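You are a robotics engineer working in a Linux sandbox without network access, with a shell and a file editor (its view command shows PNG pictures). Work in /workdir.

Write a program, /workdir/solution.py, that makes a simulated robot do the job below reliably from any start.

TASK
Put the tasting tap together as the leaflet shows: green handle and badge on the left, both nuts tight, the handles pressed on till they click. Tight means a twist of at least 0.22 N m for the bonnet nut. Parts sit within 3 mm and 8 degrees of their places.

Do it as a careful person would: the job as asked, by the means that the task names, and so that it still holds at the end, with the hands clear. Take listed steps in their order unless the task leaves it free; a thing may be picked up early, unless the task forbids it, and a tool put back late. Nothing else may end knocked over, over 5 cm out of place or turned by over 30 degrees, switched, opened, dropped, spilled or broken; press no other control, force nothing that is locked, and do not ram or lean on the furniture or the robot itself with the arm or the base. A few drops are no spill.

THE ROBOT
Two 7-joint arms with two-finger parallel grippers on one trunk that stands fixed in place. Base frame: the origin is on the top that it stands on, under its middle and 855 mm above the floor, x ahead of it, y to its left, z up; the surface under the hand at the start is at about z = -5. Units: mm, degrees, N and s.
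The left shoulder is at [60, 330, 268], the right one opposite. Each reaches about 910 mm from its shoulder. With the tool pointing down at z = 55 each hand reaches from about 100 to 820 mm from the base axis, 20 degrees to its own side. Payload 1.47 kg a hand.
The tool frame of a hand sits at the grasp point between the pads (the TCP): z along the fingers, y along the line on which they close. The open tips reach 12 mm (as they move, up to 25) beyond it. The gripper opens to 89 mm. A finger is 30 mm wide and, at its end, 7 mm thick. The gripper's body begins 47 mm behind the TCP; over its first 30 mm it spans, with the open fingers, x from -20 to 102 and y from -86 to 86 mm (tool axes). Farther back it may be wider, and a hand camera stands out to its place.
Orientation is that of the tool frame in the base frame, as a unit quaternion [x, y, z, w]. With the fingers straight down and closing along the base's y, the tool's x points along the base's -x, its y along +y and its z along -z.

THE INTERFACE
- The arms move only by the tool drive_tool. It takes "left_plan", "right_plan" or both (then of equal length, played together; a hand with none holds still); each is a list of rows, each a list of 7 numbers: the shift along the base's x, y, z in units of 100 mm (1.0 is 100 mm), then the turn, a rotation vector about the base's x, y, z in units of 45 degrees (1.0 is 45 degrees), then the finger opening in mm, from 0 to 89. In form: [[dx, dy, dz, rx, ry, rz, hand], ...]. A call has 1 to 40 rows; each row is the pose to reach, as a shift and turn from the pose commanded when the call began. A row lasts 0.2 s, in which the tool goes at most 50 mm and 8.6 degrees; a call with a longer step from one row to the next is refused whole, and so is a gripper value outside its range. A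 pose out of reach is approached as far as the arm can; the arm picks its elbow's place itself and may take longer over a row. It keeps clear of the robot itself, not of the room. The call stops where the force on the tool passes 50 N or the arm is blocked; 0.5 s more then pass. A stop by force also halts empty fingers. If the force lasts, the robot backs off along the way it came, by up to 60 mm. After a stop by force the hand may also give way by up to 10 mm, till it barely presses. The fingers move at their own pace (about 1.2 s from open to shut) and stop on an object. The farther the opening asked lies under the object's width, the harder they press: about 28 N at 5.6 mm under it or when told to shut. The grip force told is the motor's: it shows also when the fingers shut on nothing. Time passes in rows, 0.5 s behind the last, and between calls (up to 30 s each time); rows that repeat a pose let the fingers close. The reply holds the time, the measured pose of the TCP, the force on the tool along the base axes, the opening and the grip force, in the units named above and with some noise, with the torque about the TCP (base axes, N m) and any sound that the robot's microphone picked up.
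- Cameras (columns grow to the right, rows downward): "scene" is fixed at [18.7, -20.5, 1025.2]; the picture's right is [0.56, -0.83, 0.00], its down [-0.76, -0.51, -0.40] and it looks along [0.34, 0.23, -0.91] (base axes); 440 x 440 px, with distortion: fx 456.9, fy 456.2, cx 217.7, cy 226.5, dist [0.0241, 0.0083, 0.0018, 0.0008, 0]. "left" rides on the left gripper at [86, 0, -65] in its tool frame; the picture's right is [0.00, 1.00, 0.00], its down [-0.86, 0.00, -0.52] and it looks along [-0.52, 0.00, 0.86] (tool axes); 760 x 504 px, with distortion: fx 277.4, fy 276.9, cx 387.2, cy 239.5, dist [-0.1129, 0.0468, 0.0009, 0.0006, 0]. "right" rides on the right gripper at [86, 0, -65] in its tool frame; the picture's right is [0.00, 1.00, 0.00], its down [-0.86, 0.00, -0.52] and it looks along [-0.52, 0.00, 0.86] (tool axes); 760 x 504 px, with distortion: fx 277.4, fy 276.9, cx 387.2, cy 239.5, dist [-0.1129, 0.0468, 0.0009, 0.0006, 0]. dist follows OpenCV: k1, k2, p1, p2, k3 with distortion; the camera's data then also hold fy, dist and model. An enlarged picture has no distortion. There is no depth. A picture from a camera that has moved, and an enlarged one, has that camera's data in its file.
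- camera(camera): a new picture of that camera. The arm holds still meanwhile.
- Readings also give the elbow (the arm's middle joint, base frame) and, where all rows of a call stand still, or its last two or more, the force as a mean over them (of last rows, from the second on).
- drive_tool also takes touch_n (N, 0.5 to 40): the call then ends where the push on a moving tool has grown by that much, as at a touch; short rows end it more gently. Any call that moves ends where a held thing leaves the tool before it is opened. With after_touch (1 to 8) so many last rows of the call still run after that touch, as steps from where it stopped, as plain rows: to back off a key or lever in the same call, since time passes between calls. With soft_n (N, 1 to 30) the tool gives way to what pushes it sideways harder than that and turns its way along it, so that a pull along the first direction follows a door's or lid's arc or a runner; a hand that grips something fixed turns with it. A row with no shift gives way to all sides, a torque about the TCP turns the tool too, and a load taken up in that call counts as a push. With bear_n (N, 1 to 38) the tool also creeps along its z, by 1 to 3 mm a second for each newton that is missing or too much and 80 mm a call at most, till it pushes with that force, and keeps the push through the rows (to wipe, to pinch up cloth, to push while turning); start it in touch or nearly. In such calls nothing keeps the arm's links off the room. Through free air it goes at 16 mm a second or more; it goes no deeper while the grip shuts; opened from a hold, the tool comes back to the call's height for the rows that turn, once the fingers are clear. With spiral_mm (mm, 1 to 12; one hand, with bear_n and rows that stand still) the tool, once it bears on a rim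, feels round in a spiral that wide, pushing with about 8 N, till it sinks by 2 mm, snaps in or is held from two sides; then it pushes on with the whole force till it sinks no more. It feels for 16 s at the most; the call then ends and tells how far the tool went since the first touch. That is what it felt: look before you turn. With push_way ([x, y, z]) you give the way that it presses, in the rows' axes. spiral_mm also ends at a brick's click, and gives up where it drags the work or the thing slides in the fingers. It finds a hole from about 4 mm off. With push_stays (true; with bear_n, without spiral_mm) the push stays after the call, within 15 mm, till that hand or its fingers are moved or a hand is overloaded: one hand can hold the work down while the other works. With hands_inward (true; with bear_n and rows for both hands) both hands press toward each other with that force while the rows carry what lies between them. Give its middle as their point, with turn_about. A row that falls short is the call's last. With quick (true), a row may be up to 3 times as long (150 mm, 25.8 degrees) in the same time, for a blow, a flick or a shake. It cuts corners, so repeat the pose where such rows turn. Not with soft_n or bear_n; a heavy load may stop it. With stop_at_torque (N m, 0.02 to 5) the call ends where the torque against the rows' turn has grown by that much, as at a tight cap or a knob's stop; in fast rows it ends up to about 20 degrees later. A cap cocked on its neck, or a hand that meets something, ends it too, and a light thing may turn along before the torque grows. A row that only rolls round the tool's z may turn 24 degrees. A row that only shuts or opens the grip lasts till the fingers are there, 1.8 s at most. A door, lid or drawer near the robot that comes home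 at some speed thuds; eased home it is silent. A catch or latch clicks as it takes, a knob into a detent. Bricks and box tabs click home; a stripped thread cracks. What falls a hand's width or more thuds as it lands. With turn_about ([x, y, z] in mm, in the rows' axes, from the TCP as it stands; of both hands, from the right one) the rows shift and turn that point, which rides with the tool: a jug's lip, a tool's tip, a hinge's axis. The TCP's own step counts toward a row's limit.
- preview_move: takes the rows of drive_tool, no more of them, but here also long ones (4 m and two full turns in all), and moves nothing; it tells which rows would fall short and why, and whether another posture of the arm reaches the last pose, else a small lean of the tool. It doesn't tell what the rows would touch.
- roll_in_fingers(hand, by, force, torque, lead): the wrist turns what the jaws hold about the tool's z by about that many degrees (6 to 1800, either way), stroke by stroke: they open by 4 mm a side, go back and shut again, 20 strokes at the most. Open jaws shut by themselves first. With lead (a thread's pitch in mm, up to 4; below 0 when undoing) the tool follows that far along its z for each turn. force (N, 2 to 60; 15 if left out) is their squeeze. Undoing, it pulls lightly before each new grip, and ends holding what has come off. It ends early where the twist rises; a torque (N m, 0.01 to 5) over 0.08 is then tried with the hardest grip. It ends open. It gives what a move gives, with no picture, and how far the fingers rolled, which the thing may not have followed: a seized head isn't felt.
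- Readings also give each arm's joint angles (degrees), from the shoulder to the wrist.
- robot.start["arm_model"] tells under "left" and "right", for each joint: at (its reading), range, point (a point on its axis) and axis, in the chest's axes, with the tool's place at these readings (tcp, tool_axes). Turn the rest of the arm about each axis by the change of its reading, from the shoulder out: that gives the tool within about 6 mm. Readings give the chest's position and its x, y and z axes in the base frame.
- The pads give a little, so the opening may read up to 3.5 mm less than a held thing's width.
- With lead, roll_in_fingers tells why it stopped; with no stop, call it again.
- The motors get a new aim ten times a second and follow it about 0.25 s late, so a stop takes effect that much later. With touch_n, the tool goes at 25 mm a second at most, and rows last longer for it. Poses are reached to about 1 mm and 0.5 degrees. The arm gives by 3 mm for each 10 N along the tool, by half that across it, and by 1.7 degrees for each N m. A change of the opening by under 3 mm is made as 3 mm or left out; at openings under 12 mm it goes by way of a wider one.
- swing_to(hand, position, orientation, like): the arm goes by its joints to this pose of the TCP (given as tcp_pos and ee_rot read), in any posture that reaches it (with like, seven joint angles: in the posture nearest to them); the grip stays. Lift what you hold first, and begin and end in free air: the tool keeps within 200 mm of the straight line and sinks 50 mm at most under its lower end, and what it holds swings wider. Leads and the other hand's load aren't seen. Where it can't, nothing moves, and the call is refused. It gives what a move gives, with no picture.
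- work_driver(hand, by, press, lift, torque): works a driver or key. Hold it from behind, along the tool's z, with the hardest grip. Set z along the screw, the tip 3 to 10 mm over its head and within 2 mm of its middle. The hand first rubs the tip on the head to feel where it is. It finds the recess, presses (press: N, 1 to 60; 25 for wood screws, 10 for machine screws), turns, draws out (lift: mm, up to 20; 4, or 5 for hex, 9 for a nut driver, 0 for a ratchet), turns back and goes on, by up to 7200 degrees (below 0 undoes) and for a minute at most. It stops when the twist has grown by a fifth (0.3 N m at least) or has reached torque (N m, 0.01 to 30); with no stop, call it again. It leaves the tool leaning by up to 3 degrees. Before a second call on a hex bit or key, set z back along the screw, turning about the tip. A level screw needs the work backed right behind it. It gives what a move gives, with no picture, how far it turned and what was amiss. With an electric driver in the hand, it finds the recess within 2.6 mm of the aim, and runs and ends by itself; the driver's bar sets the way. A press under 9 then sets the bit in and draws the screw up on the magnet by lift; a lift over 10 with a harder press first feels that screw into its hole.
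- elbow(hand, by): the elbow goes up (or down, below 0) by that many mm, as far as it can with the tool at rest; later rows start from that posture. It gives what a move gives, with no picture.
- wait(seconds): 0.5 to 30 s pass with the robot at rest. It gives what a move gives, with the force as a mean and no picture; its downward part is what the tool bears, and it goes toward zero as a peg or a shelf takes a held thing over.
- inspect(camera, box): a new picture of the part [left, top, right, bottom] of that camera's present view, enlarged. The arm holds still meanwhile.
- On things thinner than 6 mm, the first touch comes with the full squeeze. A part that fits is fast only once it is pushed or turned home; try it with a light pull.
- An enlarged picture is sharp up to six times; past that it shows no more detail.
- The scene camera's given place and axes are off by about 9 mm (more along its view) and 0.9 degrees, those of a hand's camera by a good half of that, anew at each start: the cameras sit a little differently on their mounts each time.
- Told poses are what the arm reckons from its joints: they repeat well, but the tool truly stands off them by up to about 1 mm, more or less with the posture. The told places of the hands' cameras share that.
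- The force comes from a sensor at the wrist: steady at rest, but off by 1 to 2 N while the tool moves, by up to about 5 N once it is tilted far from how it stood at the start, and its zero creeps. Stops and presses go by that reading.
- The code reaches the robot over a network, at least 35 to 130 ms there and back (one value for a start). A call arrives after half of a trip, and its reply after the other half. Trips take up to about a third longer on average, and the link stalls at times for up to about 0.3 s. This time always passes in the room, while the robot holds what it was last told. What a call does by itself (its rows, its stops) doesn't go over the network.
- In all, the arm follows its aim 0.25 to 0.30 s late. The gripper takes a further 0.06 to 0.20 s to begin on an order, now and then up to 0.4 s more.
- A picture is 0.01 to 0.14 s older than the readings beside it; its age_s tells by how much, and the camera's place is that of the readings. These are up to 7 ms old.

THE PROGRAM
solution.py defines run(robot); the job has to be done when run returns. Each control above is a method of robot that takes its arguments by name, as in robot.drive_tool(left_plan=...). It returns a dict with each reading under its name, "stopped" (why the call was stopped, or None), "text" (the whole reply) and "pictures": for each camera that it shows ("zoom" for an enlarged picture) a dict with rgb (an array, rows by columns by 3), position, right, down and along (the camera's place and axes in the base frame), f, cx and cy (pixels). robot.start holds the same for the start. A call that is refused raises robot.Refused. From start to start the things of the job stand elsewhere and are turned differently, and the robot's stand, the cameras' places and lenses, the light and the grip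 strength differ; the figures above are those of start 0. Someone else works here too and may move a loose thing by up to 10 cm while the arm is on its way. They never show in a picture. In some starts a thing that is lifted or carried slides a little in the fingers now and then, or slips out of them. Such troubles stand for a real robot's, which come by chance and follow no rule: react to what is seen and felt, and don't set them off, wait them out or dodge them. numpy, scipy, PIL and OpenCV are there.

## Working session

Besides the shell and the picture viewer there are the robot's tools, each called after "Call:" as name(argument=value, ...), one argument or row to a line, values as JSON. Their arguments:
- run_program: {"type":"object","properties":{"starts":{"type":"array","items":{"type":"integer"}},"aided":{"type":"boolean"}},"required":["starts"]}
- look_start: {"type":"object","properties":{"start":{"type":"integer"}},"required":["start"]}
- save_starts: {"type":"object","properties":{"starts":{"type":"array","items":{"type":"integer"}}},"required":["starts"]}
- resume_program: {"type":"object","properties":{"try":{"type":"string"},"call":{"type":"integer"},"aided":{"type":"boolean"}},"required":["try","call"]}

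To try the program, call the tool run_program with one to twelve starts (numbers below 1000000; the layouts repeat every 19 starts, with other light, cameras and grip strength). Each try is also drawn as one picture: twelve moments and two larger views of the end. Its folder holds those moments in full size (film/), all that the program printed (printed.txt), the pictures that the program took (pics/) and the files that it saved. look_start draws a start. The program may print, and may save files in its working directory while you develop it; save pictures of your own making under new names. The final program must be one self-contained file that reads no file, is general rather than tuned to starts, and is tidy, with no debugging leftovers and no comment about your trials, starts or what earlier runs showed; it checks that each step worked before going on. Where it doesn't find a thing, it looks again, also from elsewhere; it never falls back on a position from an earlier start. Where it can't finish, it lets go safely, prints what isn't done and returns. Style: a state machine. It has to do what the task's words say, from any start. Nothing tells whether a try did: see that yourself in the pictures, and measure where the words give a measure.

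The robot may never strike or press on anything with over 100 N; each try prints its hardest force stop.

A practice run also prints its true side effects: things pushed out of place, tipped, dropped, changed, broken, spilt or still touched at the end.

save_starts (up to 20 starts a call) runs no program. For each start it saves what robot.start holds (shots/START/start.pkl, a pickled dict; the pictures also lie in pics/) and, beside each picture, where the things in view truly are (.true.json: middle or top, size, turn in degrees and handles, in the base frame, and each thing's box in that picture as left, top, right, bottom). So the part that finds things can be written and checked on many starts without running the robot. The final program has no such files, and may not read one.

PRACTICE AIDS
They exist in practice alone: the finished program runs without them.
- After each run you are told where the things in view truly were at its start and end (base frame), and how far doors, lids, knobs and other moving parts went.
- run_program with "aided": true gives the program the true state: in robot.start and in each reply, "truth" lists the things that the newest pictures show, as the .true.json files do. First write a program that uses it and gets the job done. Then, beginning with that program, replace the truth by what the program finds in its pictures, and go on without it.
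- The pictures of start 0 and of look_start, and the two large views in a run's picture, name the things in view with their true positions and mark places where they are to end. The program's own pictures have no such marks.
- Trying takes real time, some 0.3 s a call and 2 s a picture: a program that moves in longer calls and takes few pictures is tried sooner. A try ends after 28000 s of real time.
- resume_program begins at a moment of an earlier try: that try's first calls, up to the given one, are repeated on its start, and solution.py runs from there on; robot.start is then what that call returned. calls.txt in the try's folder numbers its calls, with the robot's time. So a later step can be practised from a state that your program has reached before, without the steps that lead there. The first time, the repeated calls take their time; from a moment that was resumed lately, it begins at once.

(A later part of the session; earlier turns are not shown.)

```bash
cd /workdir && ls -la . src dev && wc -l src/*.py
```

```text
.:
total 132
drwxr-xr-x  9 agent agent  4096 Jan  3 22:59 .
drwxr-xr-x 22 root  root   4096 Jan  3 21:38 ..
drwxr-xr-x  2 agent agent  4096 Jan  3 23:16 __pycache__
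-rwxr-xr-x  1 agent agent   291 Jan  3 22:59 build.sh
drwxr-xr-x  2 agent agent  4096 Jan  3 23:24 dev
-rw-r--r--  1 agent agent   799 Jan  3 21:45 mont.py
drwxr-xr-x  2 agent agent  4096 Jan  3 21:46 pics
drwxr-xr-x 34 agent agent  4096 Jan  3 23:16 runs
drwxr-xr-x 59 agent agent  4096 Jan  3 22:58 shots
-rw-r--r--  1 agent agent 73916 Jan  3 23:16 solution.py
drwxr-xr-x  2 agent agent  4096 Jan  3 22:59 src
drwxr-xr-x  3 agent agent  4096 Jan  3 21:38 start0
-rw-r--r--  1 agent agent  1269 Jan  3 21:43 tab.py

dev:
total 116
drwxr-xr-x 2 agent agent 4096 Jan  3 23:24 .
drwxr-xr-x 9 agent agent 4096 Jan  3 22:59 ..
-rw-r--r-- 1 agent agent 1004 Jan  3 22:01 aid.py
-rw-r--r-- 1 agent agent 2221 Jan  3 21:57 ba0.py
-rw-r--r-- 1 agent agent 2278 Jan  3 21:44 base0.py
-rw-r--r-- 1 agent agent 3202 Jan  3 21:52 base1.py
-rw-r--r-- 1 agent agent 1451 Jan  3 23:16 ev.py
-rw-r--r-- 1 agent agent  699 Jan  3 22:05 exp_head.py
-rw-r--r-- 1 agent agent 4552 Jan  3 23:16 fake.py
-rw-r--r-- 1 agent agent  247 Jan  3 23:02 fakeall.sh
-rw-r--r-- 1 agent agent  653 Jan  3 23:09 ft.py
-rw-r--r-- 1 agent agent  625 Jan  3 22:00 k2.py
-rw-r--r-- 1 agent agent 1098 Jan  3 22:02 k3.py
-rw-r--r-- 1 agent agent 1195 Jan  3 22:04 k4.py
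-rw-r--r-- 1 agent agent 2997 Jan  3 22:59 kin.py
-rw-r--r-- 1 agent agent  900 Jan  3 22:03 kin_only.py
-rw-r--r-- 1 agent agent  366 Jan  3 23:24 lg.sh
-rw-r--r-- 1 agent agent  248 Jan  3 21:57 m0.npy
-rw-r--r-- 1 agent agent  981 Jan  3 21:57 me1.py
-rw-r--r-- 1 agent agent 3582 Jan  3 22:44 pt.py
-rw-r--r-- 1 agent agent  237 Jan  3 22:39 ptall.sh
-rw-r--r-- 1 agent agent  770 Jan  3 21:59 room.py
-rw-r--r-- 1 agent agent 4116 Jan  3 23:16 shim.py
-rw-r--r-- 1 agent agent  219 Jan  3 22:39 sub.py
-rw-r--r-- 1 agent agent 2693 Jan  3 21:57 vis0.py
-rw-r--r-- 1 agent agent 1535 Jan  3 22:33 vt.py
-rw-r--r-- 1 agent agent 1001 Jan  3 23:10 x_collect.py

src:
total 96
drwxr-xr-x 2 agent agent  4096 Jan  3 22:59 .
drwxr-xr-x 9 agent agent  4096 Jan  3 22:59 ..
-rw-r--r-- 1 agent agent  5946 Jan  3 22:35 p0_geom.py
-rw-r--r-- 1 agent agent  8262 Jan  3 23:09 p1_kit.py
-rw-r--r-- 1 agent agent  9627 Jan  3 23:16 p2_vision.py
-rw-r--r-- 1 agent agent  9183 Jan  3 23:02 p3_arm.py
-rw-r--r-- 1 agent agent 12522 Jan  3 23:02 p4_plan.py
-rw-r--r-- 1 agent agent  7489 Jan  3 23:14 p5_find.py
-rw-r--r-- 1 agent agent 16771 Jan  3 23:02 p6_job.py
  161 src/p0_geom.py
  144 src/p1_kit.py
  192 src/p2_vision.py
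  171 src/p3_arm.py
  226 src/p4_plan.py
  145 src/p5_find.py
  338 src/p6_job.py
 1377 total
```

```bash
cd /workdir && cat src/p0_geom.py src/p1_kit.py
```

```text
"""Assembles the tasting tap: drip grid, levers, seal rings, bonnet nuts, badges, handles.

Parts are found by their colour and measured by fitting their outlines to enlarged pictures of the
hand cameras. Grasps and arm postures are chosen with a model of the arms and of the work place.
Poses are 4 x 4 matrices in the base frame; units are mm, degrees and newtons.
"""
from dataclasses import dataclass, field
from enum import Enum, auto
from itertools import product

import cv2
import numpy as np
from scipy.optimize import least_squares
from scipy.spatial.transform import Rotation

# ---------------------------------------------------------------- geometry

EYE = np.eye(4)
UP = np.array([0.0, 0.0, 1.0])


def twist(v):
    """Pose(s) from a shift and a rotation vector."""
    v = np.asarray(v, float)
    m = np.tile(EYE, v.shape[:-1] + (1, 1))
    turns = Rotation.from_rotvec(v[..., 3:].reshape(-1, 3), degrees=True)
    m[..., :3, :3] = turns.as_matrix().reshape(v.shape[:-1] + (3, 3))
    m[..., :3, 3] = v[..., :3]
    return m


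def shift(x=0.0, y=0.0, z=0.0):
    return twist([x, y, z, 0, 0, 0])


def turn(x=0.0, y=0.0, z=0.0):
    return twist([0, 0, 0, x, y, z])


def inv(m):
    return np.linalg.inv(m)


def place(m):
    return m[..., :3, 3]


def apply(m, points):
    return np.asarray(points, float) @ np.swapaxes(m[..., :3, :3], -1, -2) + m[..., None, :3, 3]


def along(m, z):
    """The point at height z on a pose's own axis."""
    return place(m) + z * m[..., :3, 2]


def unit(v):
    return v / np.maximum(np.linalg.norm(v, axis=-1, keepdims=True), 1e-9)


def wrap(degrees):
    return (degrees + 180) % 360 - 180


def heading(v):
    return np.degrees(np.arctan2(v[..., 1], v[..., 0]))


def angle(a, b):
    return np.degrees(np.arccos(np.clip(np.sum(a * b, -1), -1, 1)))


def step_between(a, b):
    """Shift and rotation vector, in the base's axes, that lead from pose a to pose b."""
    return np.r_[place(b) - place(a), Rotation.from_matrix(b[:3, :3] @ a[:3, :3].T).as_rotvec(degrees=True)]


def stepped(m, step):
    out = turn(*step[3:]) @ m
    out[:3, 3] = place(m) + step[:3]
    return out


def spread(a, b, spacing, least=2):
    """Evenly spaced points from a to b."""
    return np.linspace(a, b, max(least, int(np.linalg.norm(np.subtract(b, a)) / spacing) + 2))


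class Lathe:
    """A turned body: its outline as (radius, z) pairs, its sharp rims and the radius of its bore."""

    def __init__(self, outline, rims, bore=0.0, at=EYE):
        self.outline, self.rims, self.bore, self.at = np.array(outline, float), rims, bore, at

    def edges(self, eye):
        """Points on the rims and on the silhouette seen from eye, and the edges' directions there."""
        eye = apply(inv(self.at), [eye])[0]
        points, ways = [], []
        for r, z in self.rims:
            a = np.linspace(0, 2 * np.pi, int(24 + 2 * r), endpoint=False)
            points.append(np.c_[r * np.cos(a), r * np.sin(a), np.full_like(a, z)])
            ways.append(np.c_[-np.sin(a), np.cos(a), 0 * a])
        for (r0, z0), (r1, z1) in zip(self.outline, self.outline[1:]):
            cos = (r0 + (r1 - r0) / (z1 - z0) * (eye[2] - z0)) / max(np.hypot(*eye[:2]), 1e-6)
            for side in (-1, 1) if abs(cos) < 0.95 else ():
                a = np.arctan2(eye[1], eye[0]) + side * np.arccos(cos)
                ends = np.array([[r * np.cos(a), r * np.sin(a), z] for r, z in ((r0, z0), (r1, z1))])
                points.append(spread(*ends, 2.5, 10 if z1 - z0 > 5 else 4)[1:-1])
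                ways.append(np.tile(unit(ends[1] - ends[0]), (len(points[-1]), 1)))
        return apply(self.at, np.concatenate(points)), np.concatenate(ways) @ self.at[:3, :3].T

    def hides(self, points, eye):
        points, eye = apply(inv(self.at), points), apply(inv(self.at), [eye])
        p = points[:, None] + unit(eye - points)[:, None] * np.geomspace(0.4, 90, 30)[:, None]
        r = np.hypot(p[..., 0], p[..., 1])
        outer = np.interp(p[..., 2], self.outline[:, 1], self.outline[:, 0], left=0, right=0)
        return ((r < outer - 0.1) & (r > self.bore - 0.1)).any(1)


class Block:
    """A box between two corners."""

    def __init__(self, low, high):
        self.low, self.high = np.minimum(low, high).astype(float), np.maximum(low, high).astype(float)

    def sides(self):
        corners = list(product(*zip(self.low, self.high)))
        return sorted({(a, b) for a in corners for b in corners if a < b and sum(np.not_equal(a, b)) == 1})

    def edges(self, eye):
        rows = [spread(a, b, 6, 8)[1:-1] for a, b in self.sides()]
        return np.concatenate(rows), np.concatenate([np.tile(unit(r[1] - r[0]), (len(r), 1)) for r in rows])

    def hides(self, points, eye):
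        way = unit(eye - points) + 1e-9
        a, b = (self.low - points) / way, (self.high - points) / way
        return np.maximum(a, b).min(1) > np.maximum(np.minimum(a, b).max(1), 0) + 0.2

    def dots(self, spacing):
        return np.unique(np.concatenate([spread(a, b, spacing) for a, b in self.sides()]), axis=0)


def fingertip(width):
    """How far the finger tips reach beyond the TCP at an opening."""
    return np.sqrt(55 ** 2 - ((width - 18) / 2) ** 2) - 30


def fingers(width):
    """Pads, finger backs and knuckles in the tool frame."""
    tip, y = fingertip(width), width / 2
    knuckle = np.interp(width, [0, 30, 89], [55, 70, 86])
    return [Block((-x, side * y0, z0), (x, side * y1, z1)) for side in (-1, 1) for x, y0, y1, z0, z1 in (
        (15, y, y + 7, tip - 10, tip), (15, y, y + 14, tip - 42, tip - 10),
        (18, y + 6, y + 30, tip - 60, tip - 36), (18, y + 20, knuckle, -85, tip - 55))]


PALM = Block((-20, -53, -165), (26, 53, -47))
HAND = [PALM, Block((-59, -22, -130), (-20, 22, -86)), Block((76, -15, -106), (114, 15, -66)), Block((26, -8, -140), (80, 8, -98))]
HAND_BALLS = np.array([(0, 0, -10, 60), (0, 0, -75, 90), (0, 0, -135, 65), (90, 0, -90, 35)], float)


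# ---------------------------------------------------------------- the kit
# The tower's frame has its origin on the board under the tower, x away from the robot and y to the left.

@dataclass(eq=False)
class Shape:
    """What a thing looks like. Its frame has its foot at the origin and z along its axis."""
    colour: str
    bodies: list
    core: np.ndarray                                # points that show its colour from any side
    balls: np.ndarray                               # (x, y, z, radius), covering it
    rests: list = field(default_factory=list)       # ways it can lie: (tilt, height of its core, headings)

    def __post_init__(self):
        self.balls = np.array(self.balls, float)
        self.middle = self.core[:, 2].mean()
        self.extent = np.concatenate([body.edges(np.array([0.0, 0.0, 1e4]))[0] for body in self.bodies])


def hoops(*circles):
    a = np.arange(8) * np.pi / 4
    return np.concatenate([np.c_[r * np.cos(a), r * np.sin(a), np.full(8, z)] for r, z in circles])


def rod(a, b, radius):
    centres = spread(a, b, 1.1 * radius)
    return np.c_[centres, np.full(len(centres), radius)]


def moved(pose, balls):
    centres = apply(pose, balls[:, :3])
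    return np.concatenate([centres, np.broadcast_to(balls[:, 3:], centres.shape[:-1] + (1,))], -1)


def handle_shape(colour):
    body = Lathe([(8.5, 0), (8.5, 18), (13.3, 72), (12.5, 79), (9, 84)], [(8.5, 0), (8.5, 18), (9, 84)])
    return Shape(colour, [body], hoops((7, 24), (8, 40), (10, 56), (11.5, 72), (8, 82)),
                 [(0, 0, z, r) for z, r in ((5, 9.5), (17, 9.5), (30, 11), (44, 12), (58, 13), (72, 14.5))],
                 [(0, 55, [0]), (86, 12, range(0, 360, 10))])


def badge_shape(colour):
    face = shift(z=40.5) @ turn(y=90)
    disc = Lathe([(23.5, -4), (23.5, 4)], [(23.3, -4), (23.3, 4)], at=face)
    return Shape(colour, [disc, Block((-2.5, -8, 0), (2.5, 8, 19))], apply(face, hoops((21.5, -2), (19, 2))),
                 np.c_[np.r_[apply(face, hoops((17, 0))), [(0, 0, 40), (0, 0, 8)]], np.full(10, 8)],
                 [(0, 40, range(-90, 90, 15)), (90, 4, range(0, 360, 61))])


SLATS = np.linspace(-80.5, 80.5, 15)
COLLAR = Shape("brass", [Lathe([(11, 0), (11, 16)], [(11, 16), (8.25, 16)], 8.4)], hoops((9.6, 16), (9.6, 12)), [(0, 0, 7, 13)])
COLLARS = Shape("brass", [Lathe([(11, 0), (11, 16)], [(11, 16), (8.25, 16)], 8.4, shift(y=y)) for y in (-57.5, 57.5)],
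                np.concatenate([COLLAR.core + [0, y, 0] for y in (-57.5, 57.5)]), [])
GRID = Shape("black", [Block((-37, y - 3, 10), (37, y + 3, 10)) for y in SLATS[[0, 1, -2, -1]]] + [Block((-15, -4, 10), (15, 4, 30))],
             np.array(list(product((-32, 0, 32), SLATS, [10]))),
             list(product((-27, -9, 9, 27), np.linspace(-74, 74, 9), [5], [12])) + [(0, 0, 18, 16)], [(0, 10, range(-90, 90, 10))])
LEVER = Shape("steel", [Lathe([(6.5, 0), (6.5, 30), (4, 32.5), (4, 73), (2.8, 75)], [(6.5, 0), (6.5, 30), (4, 32.5), (2.8, 75)])],
              hoops((5.3, 31), (2, 45), (2, 60), (2, 75)), np.r_[rod((0, 0, 5), (0, 0, 28), 7.5), rod((0, 0, 36), (0, 0, 71), 5)],
              [(0, 53, [0]), (90, 6.5, range(0, 360, 10))])
STEM = Shape("steel", [Lathe([(4, 32.5), (4, 73), (2.8, 75)], [(2.8, 75)])], hoops((2, 45), (2, 60), (2, 75)), [])
SLOT = Shape("steel", [Block((-x, -y, 14), (x, y, 14)) for x, y in ((7.15, 12.2), (3.25, 8.25))], hoops((6, 14)), [])
RING = Shape("red", [Lathe([(10, 0), (10, 6)], [(10, 0), (10, 6), (5.6, 6)], 5.8)], hoops((8.5, 6), (7, 6), (8.5, 2)),
             [(0, 0, 1, 10.5)], [(0, 4.7, [0])])
NUT = Shape("brass", [Lathe([(17.3, 0), (17.3, 20)], [(17.3, 0), (17.3, 20), (4.6, 20), (11.5, 0)], 4.8)], hoops((15, 20), (8, 20), (15, 6)),
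            [(0, 0, 8, 19)], [(0, 15.3, [0]), (180, 4.7, [0]), (90, 17.3, range(0, 360, 15))])
HANDLES = {colour: handle_shape(colour) for colour in ("green", "white")}
BADGES = {colour: badge_shape(colour) for colour in ("green", "white")}

TAPS = {"left": shift(-30, 57.5), "right": shift(-30, -57.5)}
SLOTS = {"left": shift(58.7, 26.5, 190), "right": shift(58.7, -26.5, 190)}
COLOURS = {"left": "green", "right": "white"}
TRAY = shift(-55.5, 0, 12)
COLLAR_Z, LEVER_Z, RING_Z, NUT_Z, HANDLE_Z = 176, 160, 192, 182, 217
BOARD = (-165, -340), (155, 340)
BASE = (-100, -100), (100, 100)
RAIL = 140
CUPS, RING_PEGS = [(-10, 190, 0), (-10, 280, 0)], [(-95, 190, 12), (-95, 280, 12)]
RACKS, HANDLE_PEGS = [(90, -170, 0), (90, -255, 0)], [(-10, -170, 0), (-10, -255, 0)]
HOLDERS = {LEVER: CUPS, RING: RING_PEGS, **dict.fromkeys(BADGES.values(), RACKS), **dict.fromkeys(HANDLES.values(), HANDLE_PEGS)}
HOLDER_BALLS = np.array([(x, y, z, r) for spots, z, r in ((CUPS, 8, 16), (RING_PEGS, 8, 10), (RACKS, 8, 15), (HANDLE_PEGS, 8, 6), (HANDLE_PEGS, 18, 6))
                         for x, y, _ in spots], float)
THREAD_PITCH, NUT_TORQUE = 2.0, 0.32


def grips(holds, leans):
    """Tool poses in a part's frame, each with a cost. A hold is the height on the part at which the pads
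    touch, how far that lies from the finger tips and from the pads' middle line, and its cost."""
    return [(shift(z=height) @ turn(x=180) @ turn(y=lean) @ shift(-aside, 0, bite - 24.5), cost + abs(lean) / 25)
            for height, bite, offset, cost in holds for aside in {offset, -offset} for lean in {*leans, *(-a for a in leans)}]


@dataclass(eq=False)
class Handling:
    """How a kind of part is taken and put in."""
    grips: list
    spins: tuple            # turns about the part's axis at which it can be held
    width: float            # between the pads
    squeeze: float          # the opening asked for while it is held
    way_in: list            # places that it passes on its way to the seat, from the seat
    proud: float = 0.0      # how far above its seat it rests till it is fastened
    enough: float = 2.0     # how far above that it may be let go

    @property
    def put_spins(self):
        """Turns about its axis that leave the part as it is."""
        return np.subtract(self.spins, self.spins[0])


ALL_ROUND = tuple(range(0, 360, 15))
TAKE_GRID = Handling(grips([(24, 5, 9, 0), (24, 4, 13, 0.4)], (11, 14, 18)), (0, 180), 8, 0, [(-46, 0, 24), (0, 0, 24)], enough=3)
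TAKE_LEVER = Handling(grips([(62, 10, 0, 0)], (0, 15, 30)) + grips([(52, 4, 11, 0)], (45, 55)), ALL_ROUND, 8, 0, [(0, 0, 56)], enough=4)
TAKE_RING = Handling(grips([(3, 4, 0, 0), (3, 2, 0, 0.5), (3, 1.5, 11, 1.5)], (0, 10, 20, 30, 38)), ALL_ROUND, 19, 18, [(0, 0, 60)], enough=12)
TAKE_NUT = Handling(grips([(13, 9, 0, 0), (15, 5, 0, 0.4), (12, 9, 6, 0.6)], (0, 12, 24, 45)), ALL_ROUND, 34.5, 0, [(0, 0, 66)], 6)
TAKE_BADGE = Handling(grips([(50, 13, 0, 0)], (0, 12, 24)), (90, 270), 8, 0, [(0, 0, 36)])
TAKE_HANDLE = Handling(grips([(72, 20, 0, 0)], (0, 12, 24)) + grips([(72, 7, 8, 0), (55, 5, 9, 1.5)], (45, 58, 72))
                       + grips([(z, 8, 0, abs(z - 70) / 20) for z in (81, 72, 62, 50, 38)], (86,)), ALL_ROUND, 26.5, 0, [(0, 0, 36)], 1, 4)


@dataclass(eq=False)
class Step:
    name: str
    shape: Shape
    handling: Handling
    seat: np.ndarray        # where the part ends, in the tower's frame
    landmark: tuple = None  # the shape that shows where the seat is, and its height over the seat
    tap: str = None

    @property
    def shown(self):
        """What is seen of the part on its seat."""
        return STEM if self.shape is LEVER else self.shape


def leaflet():
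    """The steps in the leaflet's order."""
    steps = [Step("drip grid", GRID, TAKE_GRID, TRAY)]
    for name, shape, handling, z, below, below_z in (("lever", LEVER, TAKE_LEVER, LEVER_Z, COLLAR, COLLAR_Z),
                                                     ("seal ring", RING, TAKE_RING, RING_Z, COLLAR, COLLAR_Z),
                                                     ("bonnet nut", NUT, TAKE_NUT, NUT_Z, RING, RING_Z)):
        steps += [Step(f"{side} {name}", shape, handling, TAPS[side] @ shift(z=z), (below, below_z - z), side) for side in TAPS]
    steps += [Step(f"{colour} badge", BADGES[colour], TAKE_BADGE, SLOTS[side], (SLOT, 0)) for side, colour in COLOURS.items()]
    return steps + [Step(f"{colour} handle", HANDLES[colour], TAKE_HANDLE, TAPS[side] @ shift(z=HANDLE_Z), (NUT, NUT_Z - HANDLE_Z), side)
                    for side, colour in COLOURS.items()]
```

```bash
cd /workdir && cat src/p2_vision.py src/p3_arm.py
```

```text
# ---------------------------------------------------------------- vision

GREYS = ("white", "black", "steel")
PLAINNESS = ("red", "brass", "green", *GREYS)


def ramp(x, low, high):
    return np.clip((x - low) / (high - low), 0, 1)


def tint(rgb, colour):
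    """How much each pixel looks like the named colour, from 0 to 1."""
    log = np.log(cv2.GaussianBlur(rgb, (0, 0), 0.8) + 4)
    red, blue = log[..., 0] - log[..., 1], log[..., 2] - log[..., 1]
    board = ramp(blue - red, 0.3, 0.4) * ramp(blue, 0.05, 0.12)
    if colour == "blue":
        return board
    if colour == "red":
        return ramp(red, 0.45, 0.6) * ramp(blue, -0.6, -0.45)
    if colour == "brass":
        return ramp(blue, -0.55, -0.7) * ramp(red, -0.1, 0.02) * ramp(red, 0.55, 0.45)
    if colour == "green":
        return ramp(red, -0.25, -0.4) * ramp(blue, -0.1, -0.2)
    grey = ramp(np.hypot(red, blue), 0.3, 0.2)
    lightness = log[..., 1] - np.median(log[..., 1][board > 0.5] if board.mean() > 0.05 else log[..., 1] - 0.6)
    if colour == "white":
        return grey * ramp(lightness, 0.3, 0.6)
    if colour == "black":
        return grey * ramp(lightness, 0.5, 0.25)
    return grey


class View:
    """A picture, the pose of its camera and the hand that took it."""

    def __init__(self, picture, mount=EYE, tool=None, width=0.0):
        self.picture, self.tool, self.width = picture, tool, width
        self.rgb = np.asarray(picture["rgb"], np.float32)
        self.size = np.array(self.rgb.shape[1::-1])
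        self.told = EYE.copy()
        self.told[:3] = np.transpose([picture[k] for k in ("right", "down", "along", "position")])
        self.pose = self.told @ mount
        self.eye = place(self.pose)

    def project(self, points):
        pic = self.picture
        p = (np.asarray(points, float) - self.eye) @ self.pose[:3, :3]
        x, y = (np.clip(p[..., i] / np.maximum(p[..., 2], 1), -3, 3) for i in (0, 1))
        if pic.get("dist") is not None:
            k1, k2, p1, p2 = pic["dist"][:4]
            r = x * x + y * y
            g = 1 + k1 * r + k2 * r * r
            x, y = x * g + 2 * p1 * x * y + p2 * (r + 2 * x * x), y * g + p1 * (r + 2 * y * y) + 2 * p2 * x * y
        return np.stack([pic["cx"] + pic["f"] * x, pic["cy"] + pic.get("fy", pic["f"]) * y], -1)

    def shows(self, points):
        """Which points lie in the picture and not behind the hand."""
        uv = self.project(points)
        seen = ((uv > 2) & (uv < self.size - 3)).all(-1)
        if self.tool is not None:
            points, eye = apply(inv(self.tool), points), apply(inv(self.tool), [self.eye])
            for block in fingers(self.width - 1) + [PALM]:
                seen &= ~block.hides(points, eye)
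        return seen

    def sample(self, image, uv):
        uv = uv.astype(np.float32)
        return cv2.remap(image, uv[..., 0], uv[..., 1], cv2.INTER_LINEAR, borderMode=cv2.BORDER_REPLICATE)

    def from_above(self, frame, low, high, z, pitch=1.0):
        """The picture laid on a level plane of frame: colours, what is seen, and the plane's points."""
        x, y = np.meshgrid(np.arange(low[0], high[0], pitch), np.arange(low[1], high[1], pitch))
        points = apply(frame, np.c_[x.ravel(), y.ravel(), np.full(x.size, z)])
        seen = self.shows(points).reshape(x.shape)
        points = points.reshape(x.shape + (3,))
        return self.sample(self.rgb, self.project(points)), seen, points


@dataclass
class Fit:
    pose: np.ndarray
    edges: float        # share of the outline that the picture bears out
    colour: float       # share of the core that has the right colour
    stray: float        # distance from the guess, in sigmas

    @property
    def score(self):
        return self.edges - 0.3 * (1 - self.colour) ** 2 - 0.008 * self.stray ** 2

    @property
    def good(self):
        return self.score > 0.45


class Fitter:
    """Fits a shape to a view. The shape may move from a guess by sigma, along and about the axes of pivot."""

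    def __init__(self, view, shape, guess, sigma, pivot=None):
        self.view, self.shape, self.sigma = view, shape, np.array(sigma, float)
        self.pivot = shift(*along(guess, shape.middle)) if pivot is None else pivot
        self.rest = inv(self.pivot) @ guess
        self.scale = view.picture["f"] / np.linalg.norm(along(guess, shape.middle) - view.eye)
        self.grain = max(1.2, 0.3 * self.scale)
        self.small = cv2.resize(view.rgb, None, fx=1 / self.grain, fy=1 / self.grain, interpolation=cv2.INTER_AREA)
        self.tint = tint(self.small, shape.colour)
        self.smooth = np.sqrt(cv2.GaussianBlur(view.rgb, (0, 0), 0.45 * self.grain) + 4)
        self.noise = 0.08 + 2.5 * np.median(np.linalg.norm(self.smooth[::4, 2:] - self.smooth[::4, :-2], axis=2))

    def pose(self, x):
        return self.pivot @ twist(x * self.sigma) @ self.rest

    def pixels(self, x, points):
        return self.view.project(apply(self.pose(x), points))

    def outline(self, x):
        """The shape's visible edge points, their pixels, their normals and how x moves them along those."""
        pose = self.pose(x)
        eye = apply(inv(pose), [self.view.eye])[0]
        points, ways = map(np.concatenate, zip(*(body.edges(eye) for body in self.shape.bodies)))
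        seen = self.view.shows(apply(pose, points))
        for body in self.shape.bodies:
            seen &= ~body.hides(points, eye)
        points, ways = points[seen], ways[seen]
        uv = self.pixels(x, points)
        normals = unit(self.pixels(x, points + 0.1 * ways) - uv)[:, ::-1] * [1, -1]
        slopes = ((self.pixels(x + 0.01 * np.eye(6), points) - uv) * normals).sum(-1).T / 0.01
        return points, uv, normals, slopes

    def edge_maps(self):
        """Strength of the picture's edges in eight directions."""
        image = np.sqrt(cv2.GaussianBlur(self.small, (0, 0), 0.6) + 4)
        gx, gy = cv2.Sobel(image, -1, 1, 0), cv2.Sobel(image, -1, 0, 1)
        xx, xy, yy = (gx * gx).sum(2), (gx * gy).sum(2), (gy * gy).sum(2)
        size = np.sqrt(xx + yy) + 1e-6
        ridge = np.maximum(size - 0.8 * cv2.GaussianBlur(size, (0, 0), 2.5), 0)
        strength = ridge ** 2 / (ridge ** 2 + (2 * np.median(size) + 0.3) ** 2)
        return [(strength * ((xx * c * c + 2 * xy * c * s + yy * s * s) / size ** 2) ** 4).astype(np.float32)
                for c, s in ((np.cos(a), np.sin(a)) for a in np.arange(8) * np.pi / 8)]

    def cells(self, x, points):
        uv = np.clip((self.pixels(x, points) + 0.5) / self.grain, 0, np.subtract(self.tint.shape[::-1], 1)).astype(int)
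        return uv[..., 1], uv[..., 0]

    def search(self):
        """Coarse to fine random search for the pose whose edges and colour agree best with the picture."""
        rng = np.random.default_rng(0)
        maps, core = self.edge_maps(), self.shape.core
        core = core[self.view.shows(apply(self.pose(np.zeros(6)), core))]
        best, tries = np.zeros(6), rng.normal(size=(3000, 6)) * rng.uniform(0.3, 1.6, (3000, 1))
        for blur in (5, 3, 2, 1, 1):
            points, _, normals, slopes = self.outline(best)
            if len(points) < 20:
                break
            soft = np.array([cv2.GaussianBlur(cv2.dilate(m, np.ones((blur | 1,) * 2)), (0, 0), 0.7 * blur) for m in maps])
            some = rng.permutation(len(points))[:160]
            directions = np.rint(heading(normals[some]) / 22.5).astype(int) % 8
            score = soft[(directions, *self.cells(tries, points[some]))].mean(1) - 0.004 * (tries ** 2).sum(1)
            score += 0.25 * self.tint[self.cells(tries, core)].sum(1) / max(len(core), 1)
            parents = tries[np.argsort(-score)[:50]]
            best = parents[0]
            stiffness = slopes.T @ slopes / (len(points) * (0.35 * blur * self.grain) ** 2) + 4 * np.eye(6)
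            jitter = rng.multivariate_normal(np.zeros(6), inv(stiffness), 1000)
            tries = np.r_[parents, np.repeat(parents, 20, 0) + jitter]
        return best

    def nearest_edges(self, uv, normals, reach):
        """Offsets along the normals to the picture's edges, and how clear these are."""
        t = np.arange(-int(reach) - 2, int(reach) + 3)
        lines = uv[:, None] + normals[:, None] * t[:, None]
        across = normals[:, None, ::-1] * [1, -1] * self.grain
        profile = sum(self.view.sample(self.smooth, lines + k * across) for k in (-1, 0, 1)) / 3
        slope = np.linalg.norm(profile[:, 2:] - profile[:, :-2], axis=2)
        left, mid, right = slope[:, :-2], slope[:, 1:-1], slope[:, 2:]
        clear = mid ** 2 / (mid ** 2 + self.noise ** 2) * (mid >= left) * (mid >= right)
        pick = np.arange(len(uv)), (clear * mid ** 0.3 * np.exp(-(t[2:-2] / reach) ** 2)).argmax(1)
        fine = 0.5 * (left - right) / np.minimum(left - 2 * mid + right, -1e-6)
        return t[2:-2][pick[1]] + np.clip(fine[pick], -1, 1), clear[pick]

    def fit(self):
        x = self.search()
        for reach in (3, 2.5, 2, 2, 2, 2):
            points, uv, normals, slopes = self.outline(x)
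            if len(points) < 20:
                return Fit(self.pose(x), 0.0, 0.0, 0.0)
            offsets, clear = self.nearest_edges(uv, normals, reach * self.grain)
            agree = clear / (1 + (offsets / self.grain) ** 4)
            weighted = slopes.T * agree / (0.8 * self.grain) ** 2
            x = x + np.linalg.solve(weighted @ slopes + np.eye(6), weighted @ offsets - x)
        core = self.shape.core[self.view.shows(apply(self.pose(x), self.shape.core))]
        return Fit(self.pose(x), agree.mean(), self.tint[self.cells(x, core)].sum() / max(len(core), 1), np.linalg.norm(x))


# ---------------------------------------------------------------- the arms

class Trouble(Exception):
    """A step didn't go as it should."""


class Chain:
    """Kinematics of one arm, for many postures at once."""

    def __init__(self, start, side):
        model = start["arm_model"][side]
        chest = EYE.copy()
        chest[:3] = np.transpose([*start["chest axes"], start["chest position"]])
        self.zero = np.array(model["at"], float)
        self.points = apply(chest, model["point"])
        self.axes = unit(np.array(model["axis"], float)) @ chest[:3, :3].T
        self.tool = chest @ np.r_[np.transpose([*model["tool_axes"], model["tcp"]]), EYE[3:]]
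        self.limits = np.array(model["range"], float) + [4, -4]
        self.limits[3] = 45, 174        # neither stretched out nor folded against the shoulder
        self.limits[5, 1] = 135         # the camera keeps off the forearm

    def forward(self, q):
        """Tool poses, and a point on and the direction of each joint's axis."""
        m = np.tile(EYE, (len(q), 1, 1))
        points, axes = [], []
        for point, axis, turned in zip(self.points, self.axes, (q - self.zero).T):
            points.append(m[:, :3, :3] @ point + place(m))
            axes.append(m[:, :3, :3] @ axis)
            joint = twist(turned[:, None] * np.r_[0, 0, 0, axis])
            joint[:, :3, 3] = point - joint[:, :3, :3] @ point
            m = m @ joint
        return m @ self.tool, np.stack(points, 1), np.stack(axes, 1)

    def follow(self, q, goals, free=np.ones((1, 7)), rounds=3):
        """The least joint motion that takes the tools to goals, as the controller makes it; NaN if there is none."""
        lost = np.isnan(q).any(1)
        q = np.where(lost[:, None], self.zero, q)
        for _ in range(rounds + 1):
            tool, points, axes = self.forward(q)
            turned = Rotation.from_matrix(goals[..., :3, :3] @ np.swapaxes(tool[:, :3, :3], 1, 2)).as_rotvec()
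            error = np.c_[place(goals) - place(tool), 200 * turned]
            slopes = np.concatenate([np.cross(axes, place(tool)[:, None] - points), 200 * axes], 2).swapaxes(1, 2) * free[:, None]
            pull = np.linalg.solve(slopes @ slopes.swapaxes(1, 2) + 25 * np.eye(6), error[..., None])
            step = np.degrees(slopes.swapaxes(1, 2) @ pull)[..., 0]
            q = q + step / np.maximum(1, np.abs(step[:, :6]).max(1, keepdims=True) / 25)
        return np.where((lost | (np.linalg.norm(error, axis=1) > 1))[:, None], np.nan, q)

    def postures(self, goals):
        """For each goal, postures with the elbow at several places and the wrist either way round."""
        seeds = np.array([[0, -20, elbow, 120, 0, 60, 0] for elbow in (0, -20, 20, -42, 42, -65, 65)]
                         + [[0, -20, elbow, 120, wrist, -50, 0] for elbow in (-50, 50) for wrist in (-160, -148, 148, 160)], float)
        q = np.tile(seeds, (len(goals), 1))
        free = np.where(flipped(q)[:, None], [1, 1, 1, 1, 0, 1, 1], [1, 1, 0, 1, 1, 1, 1])
        goals = np.repeat(goals, len(seeds), 0)
        q[:, 0] = self.axes[0, 2] * heading(along(goals, -250) - self.points[0]) - q[:, 2]
        tool, _, axes = self.forward(q)
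        have, want = tool[:, :3, 0], goals[:, :3, 0]
        q[:, 6] = np.degrees(np.arctan2((np.cross(have, want) * axes[:, 6]).sum(1), (have * want).sum(1)))
        return wrap(self.follow(q, goals, free, 10)).reshape(-1, len(seeds), 7)

    def slack(self, q):
        """Degrees left to the nearest joint limit."""
        return np.nan_to_num(np.minimum(q - self.limits[:, 0], self.limits[:, 1] - q).min(-1), nan=-1.0)

    def links(self, q):
        """Balls (x, y, z, radius) that cover the arm, from the shoulder to the flange."""
        tool, points, axes = self.forward(q)
        shoulder, elbow, wrist = points[:, 1], points[:, 3], points[:, 5]
        upper = unit(points[:, 2] - shoulder)
        fore = axes[:, 4] * np.sign((axes[:, 4] * (wrist - elbow)).sum(1, keepdims=True))
        cover = [(shoulder + 95 * axes[:, 1], 52), (shoulder + 95 * axes[:, 1] + 100 * upper, 50), (shoulder, 58),
                 (shoulder + 130 * upper, 55), (shoulder + 220 * upper, 52), (elbow, 58), (elbow + 95 * axes[:, 3], 54),
                 ((elbow + wrist) / 2 - 85 * fore + 65 * axes[:, 3], 54), (wrist - 170 * fore, 58),
                 (wrist - 110 * fore, 52), (wrist - 55 * fore, 52), (wrist, 56), (wrist - 55 * axes[:, 5], 50),
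                 (along(tool, -250) - 50 * axes[:, 5], 54), (along(tool, -250), 58), (along(tool, -185), 50)]
        return np.stack([np.c_[centre, np.full(len(q), r)] for centre, r in cover], 1)


def flipped(q):
    return np.abs(q[..., 4]) > 100


class Arm:
    """One arm with its gripper and camera. It keeps track of the commanded pose, which the rows refer to."""

    def __init__(self, robot, side):
        self.robot, self.side = robot, side
        self.sign = 1 if side == "left" else -1
        self.chain = Chain(robot.start, side)
        self.mount, self.tower = EYE, EYE
        self.sounds = ""
        self.read(robot.start)
        self.camera_on_tool = inv(self.tool) @ View(robot.start["pictures"][side]).told
        self.aim, self.opening = self.tool, min(self.width, 89.0)

    def read(self, reply):
        self.tool = twist([*reply[self.side + "_tcp_pos"], *Rotation.from_quat(reply[self.side + "_ee_rot"]).as_rotvec(degrees=True)])
        self.q = np.array(reply[self.side + "_joint angles"], float)
        self.force = np.array(reply[self.side + "_ft_force"], float)
        self.width = reply[self.side + "_width"]
        self.sounds += str(reply.get("heard", ""))
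        return reply["stopped"]

    def drive(self, steps, **options):
        rows = [[*(step[:3] / 100), *(step[3:] / 45), self.opening] for step in np.array(steps, float)]
        return self.read(self.robot.drive_tool(**{self.side + "_plan": np.array(rows).tolist()}, **options))

    def line(self, goal, stride=35.0, touch=None):
        """Goes straight to goal, at most stride mm a row. Returns why it stopped short, if it did."""
        step = step_between(self.aim, goal)
        count = int(np.clip(np.ceil(max(np.linalg.norm(step[:3]) / stride, np.linalg.norm(step[3:]) / 7)), 1, 40))
        stopped = self.drive(np.linspace(0 * step, step, count + 1)[1:], **({"touch_n": touch} if touch else {}))
        if stopped and touch:
            done = (place(self.tool) - place(self.aim)) @ step[:3] / max(step[:3] @ step[:3], 1e-9)
            self.aim = stepped(self.aim, done * step)
        else:
            self.aim = goal
        if np.linalg.norm(place(self.tool) - place(self.aim)) > 2 and (stopped or np.linalg.norm(self.force) < 6):
            self.aim = self.tool
        return stopped

    def bear(self, force, **options):
        """Presses straight down with that force."""
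        self.drive(np.zeros((8, 6)), bear_n=force, push_way=[0, 0, -1], **options)
        self.aim = self.tool

    def lift(self, height, stride=25.0):
        return self.line(shift(z=height) @ self.aim, stride)

    def swing(self, q):
        goal = self.chain.forward(q[None])[0][0]
        turned = Rotation.from_matrix(goal[:3, :3])
        stopped = self.read(self.robot.swing_to(hand=self.side, position=place(goal).tolist(),
                                                orientation=turned.as_quat().tolist(), like=q.tolist()))
        self.aim = self.tool if stopped else twist([*place(goal), *turned.as_rotvec(degrees=True)])
        return stopped

    def grip(self, opening):
        """Sets the opening and waits till the fingers stand still."""
        self.opening = opening
        for _ in range(4):
            before = self.width
            self.drive(np.zeros((2, 6)))
            if abs(self.width - opening) < 1 or abs(self.width - before) < 0.4:
                break

    def camera(self):
        return View(self.robot.camera(camera=self.side)["pictures"][self.side], self.mount, self.tool, self.width)

    def lens(self):
        """The camera's present geometry, without taking a picture."""
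        view = View(self.robot.start["pictures"][self.side], EYE, self.tool, self.width)
        view.pose = self.tool @ self.camera_on_tool @ self.mount
        view.eye = place(view.pose)
        return view

    def zoom(self, points, margin):
        """An enlarged picture of points and of margin mm round them."""
        lens = self.lens()
        uv = lens.project((np.asarray(points)[:, None] + margin * np.r_[lens.pose[:3, :2].T, -lens.pose[:3, :2].T]).reshape(-1, 3))
        low, high = np.clip(uv.min(0), 0, lens.size), np.clip(uv.max(0), 0, lens.size)
        half = lens.size * np.clip(((high - low) / lens.size).max(), 1 / 6, 0.98) / 2
        middle = np.clip((low + high) / 2, half, lens.size - half)
        reply = self.robot.inspect(camera=self.side, box=[int(v) for v in (*(middle - half), *(middle + half))])
        return View(reply["pictures"]["zoom"], self.mount, self.tool, self.width)

    def measure(self, shape, guess, sigma, pivot=None):
        view = self.zoom(apply(guess, shape.extent), 2 * max(sigma[:3]) + 3)
        return Fitter(view, shape, guess, sigma, pivot).fit()
```

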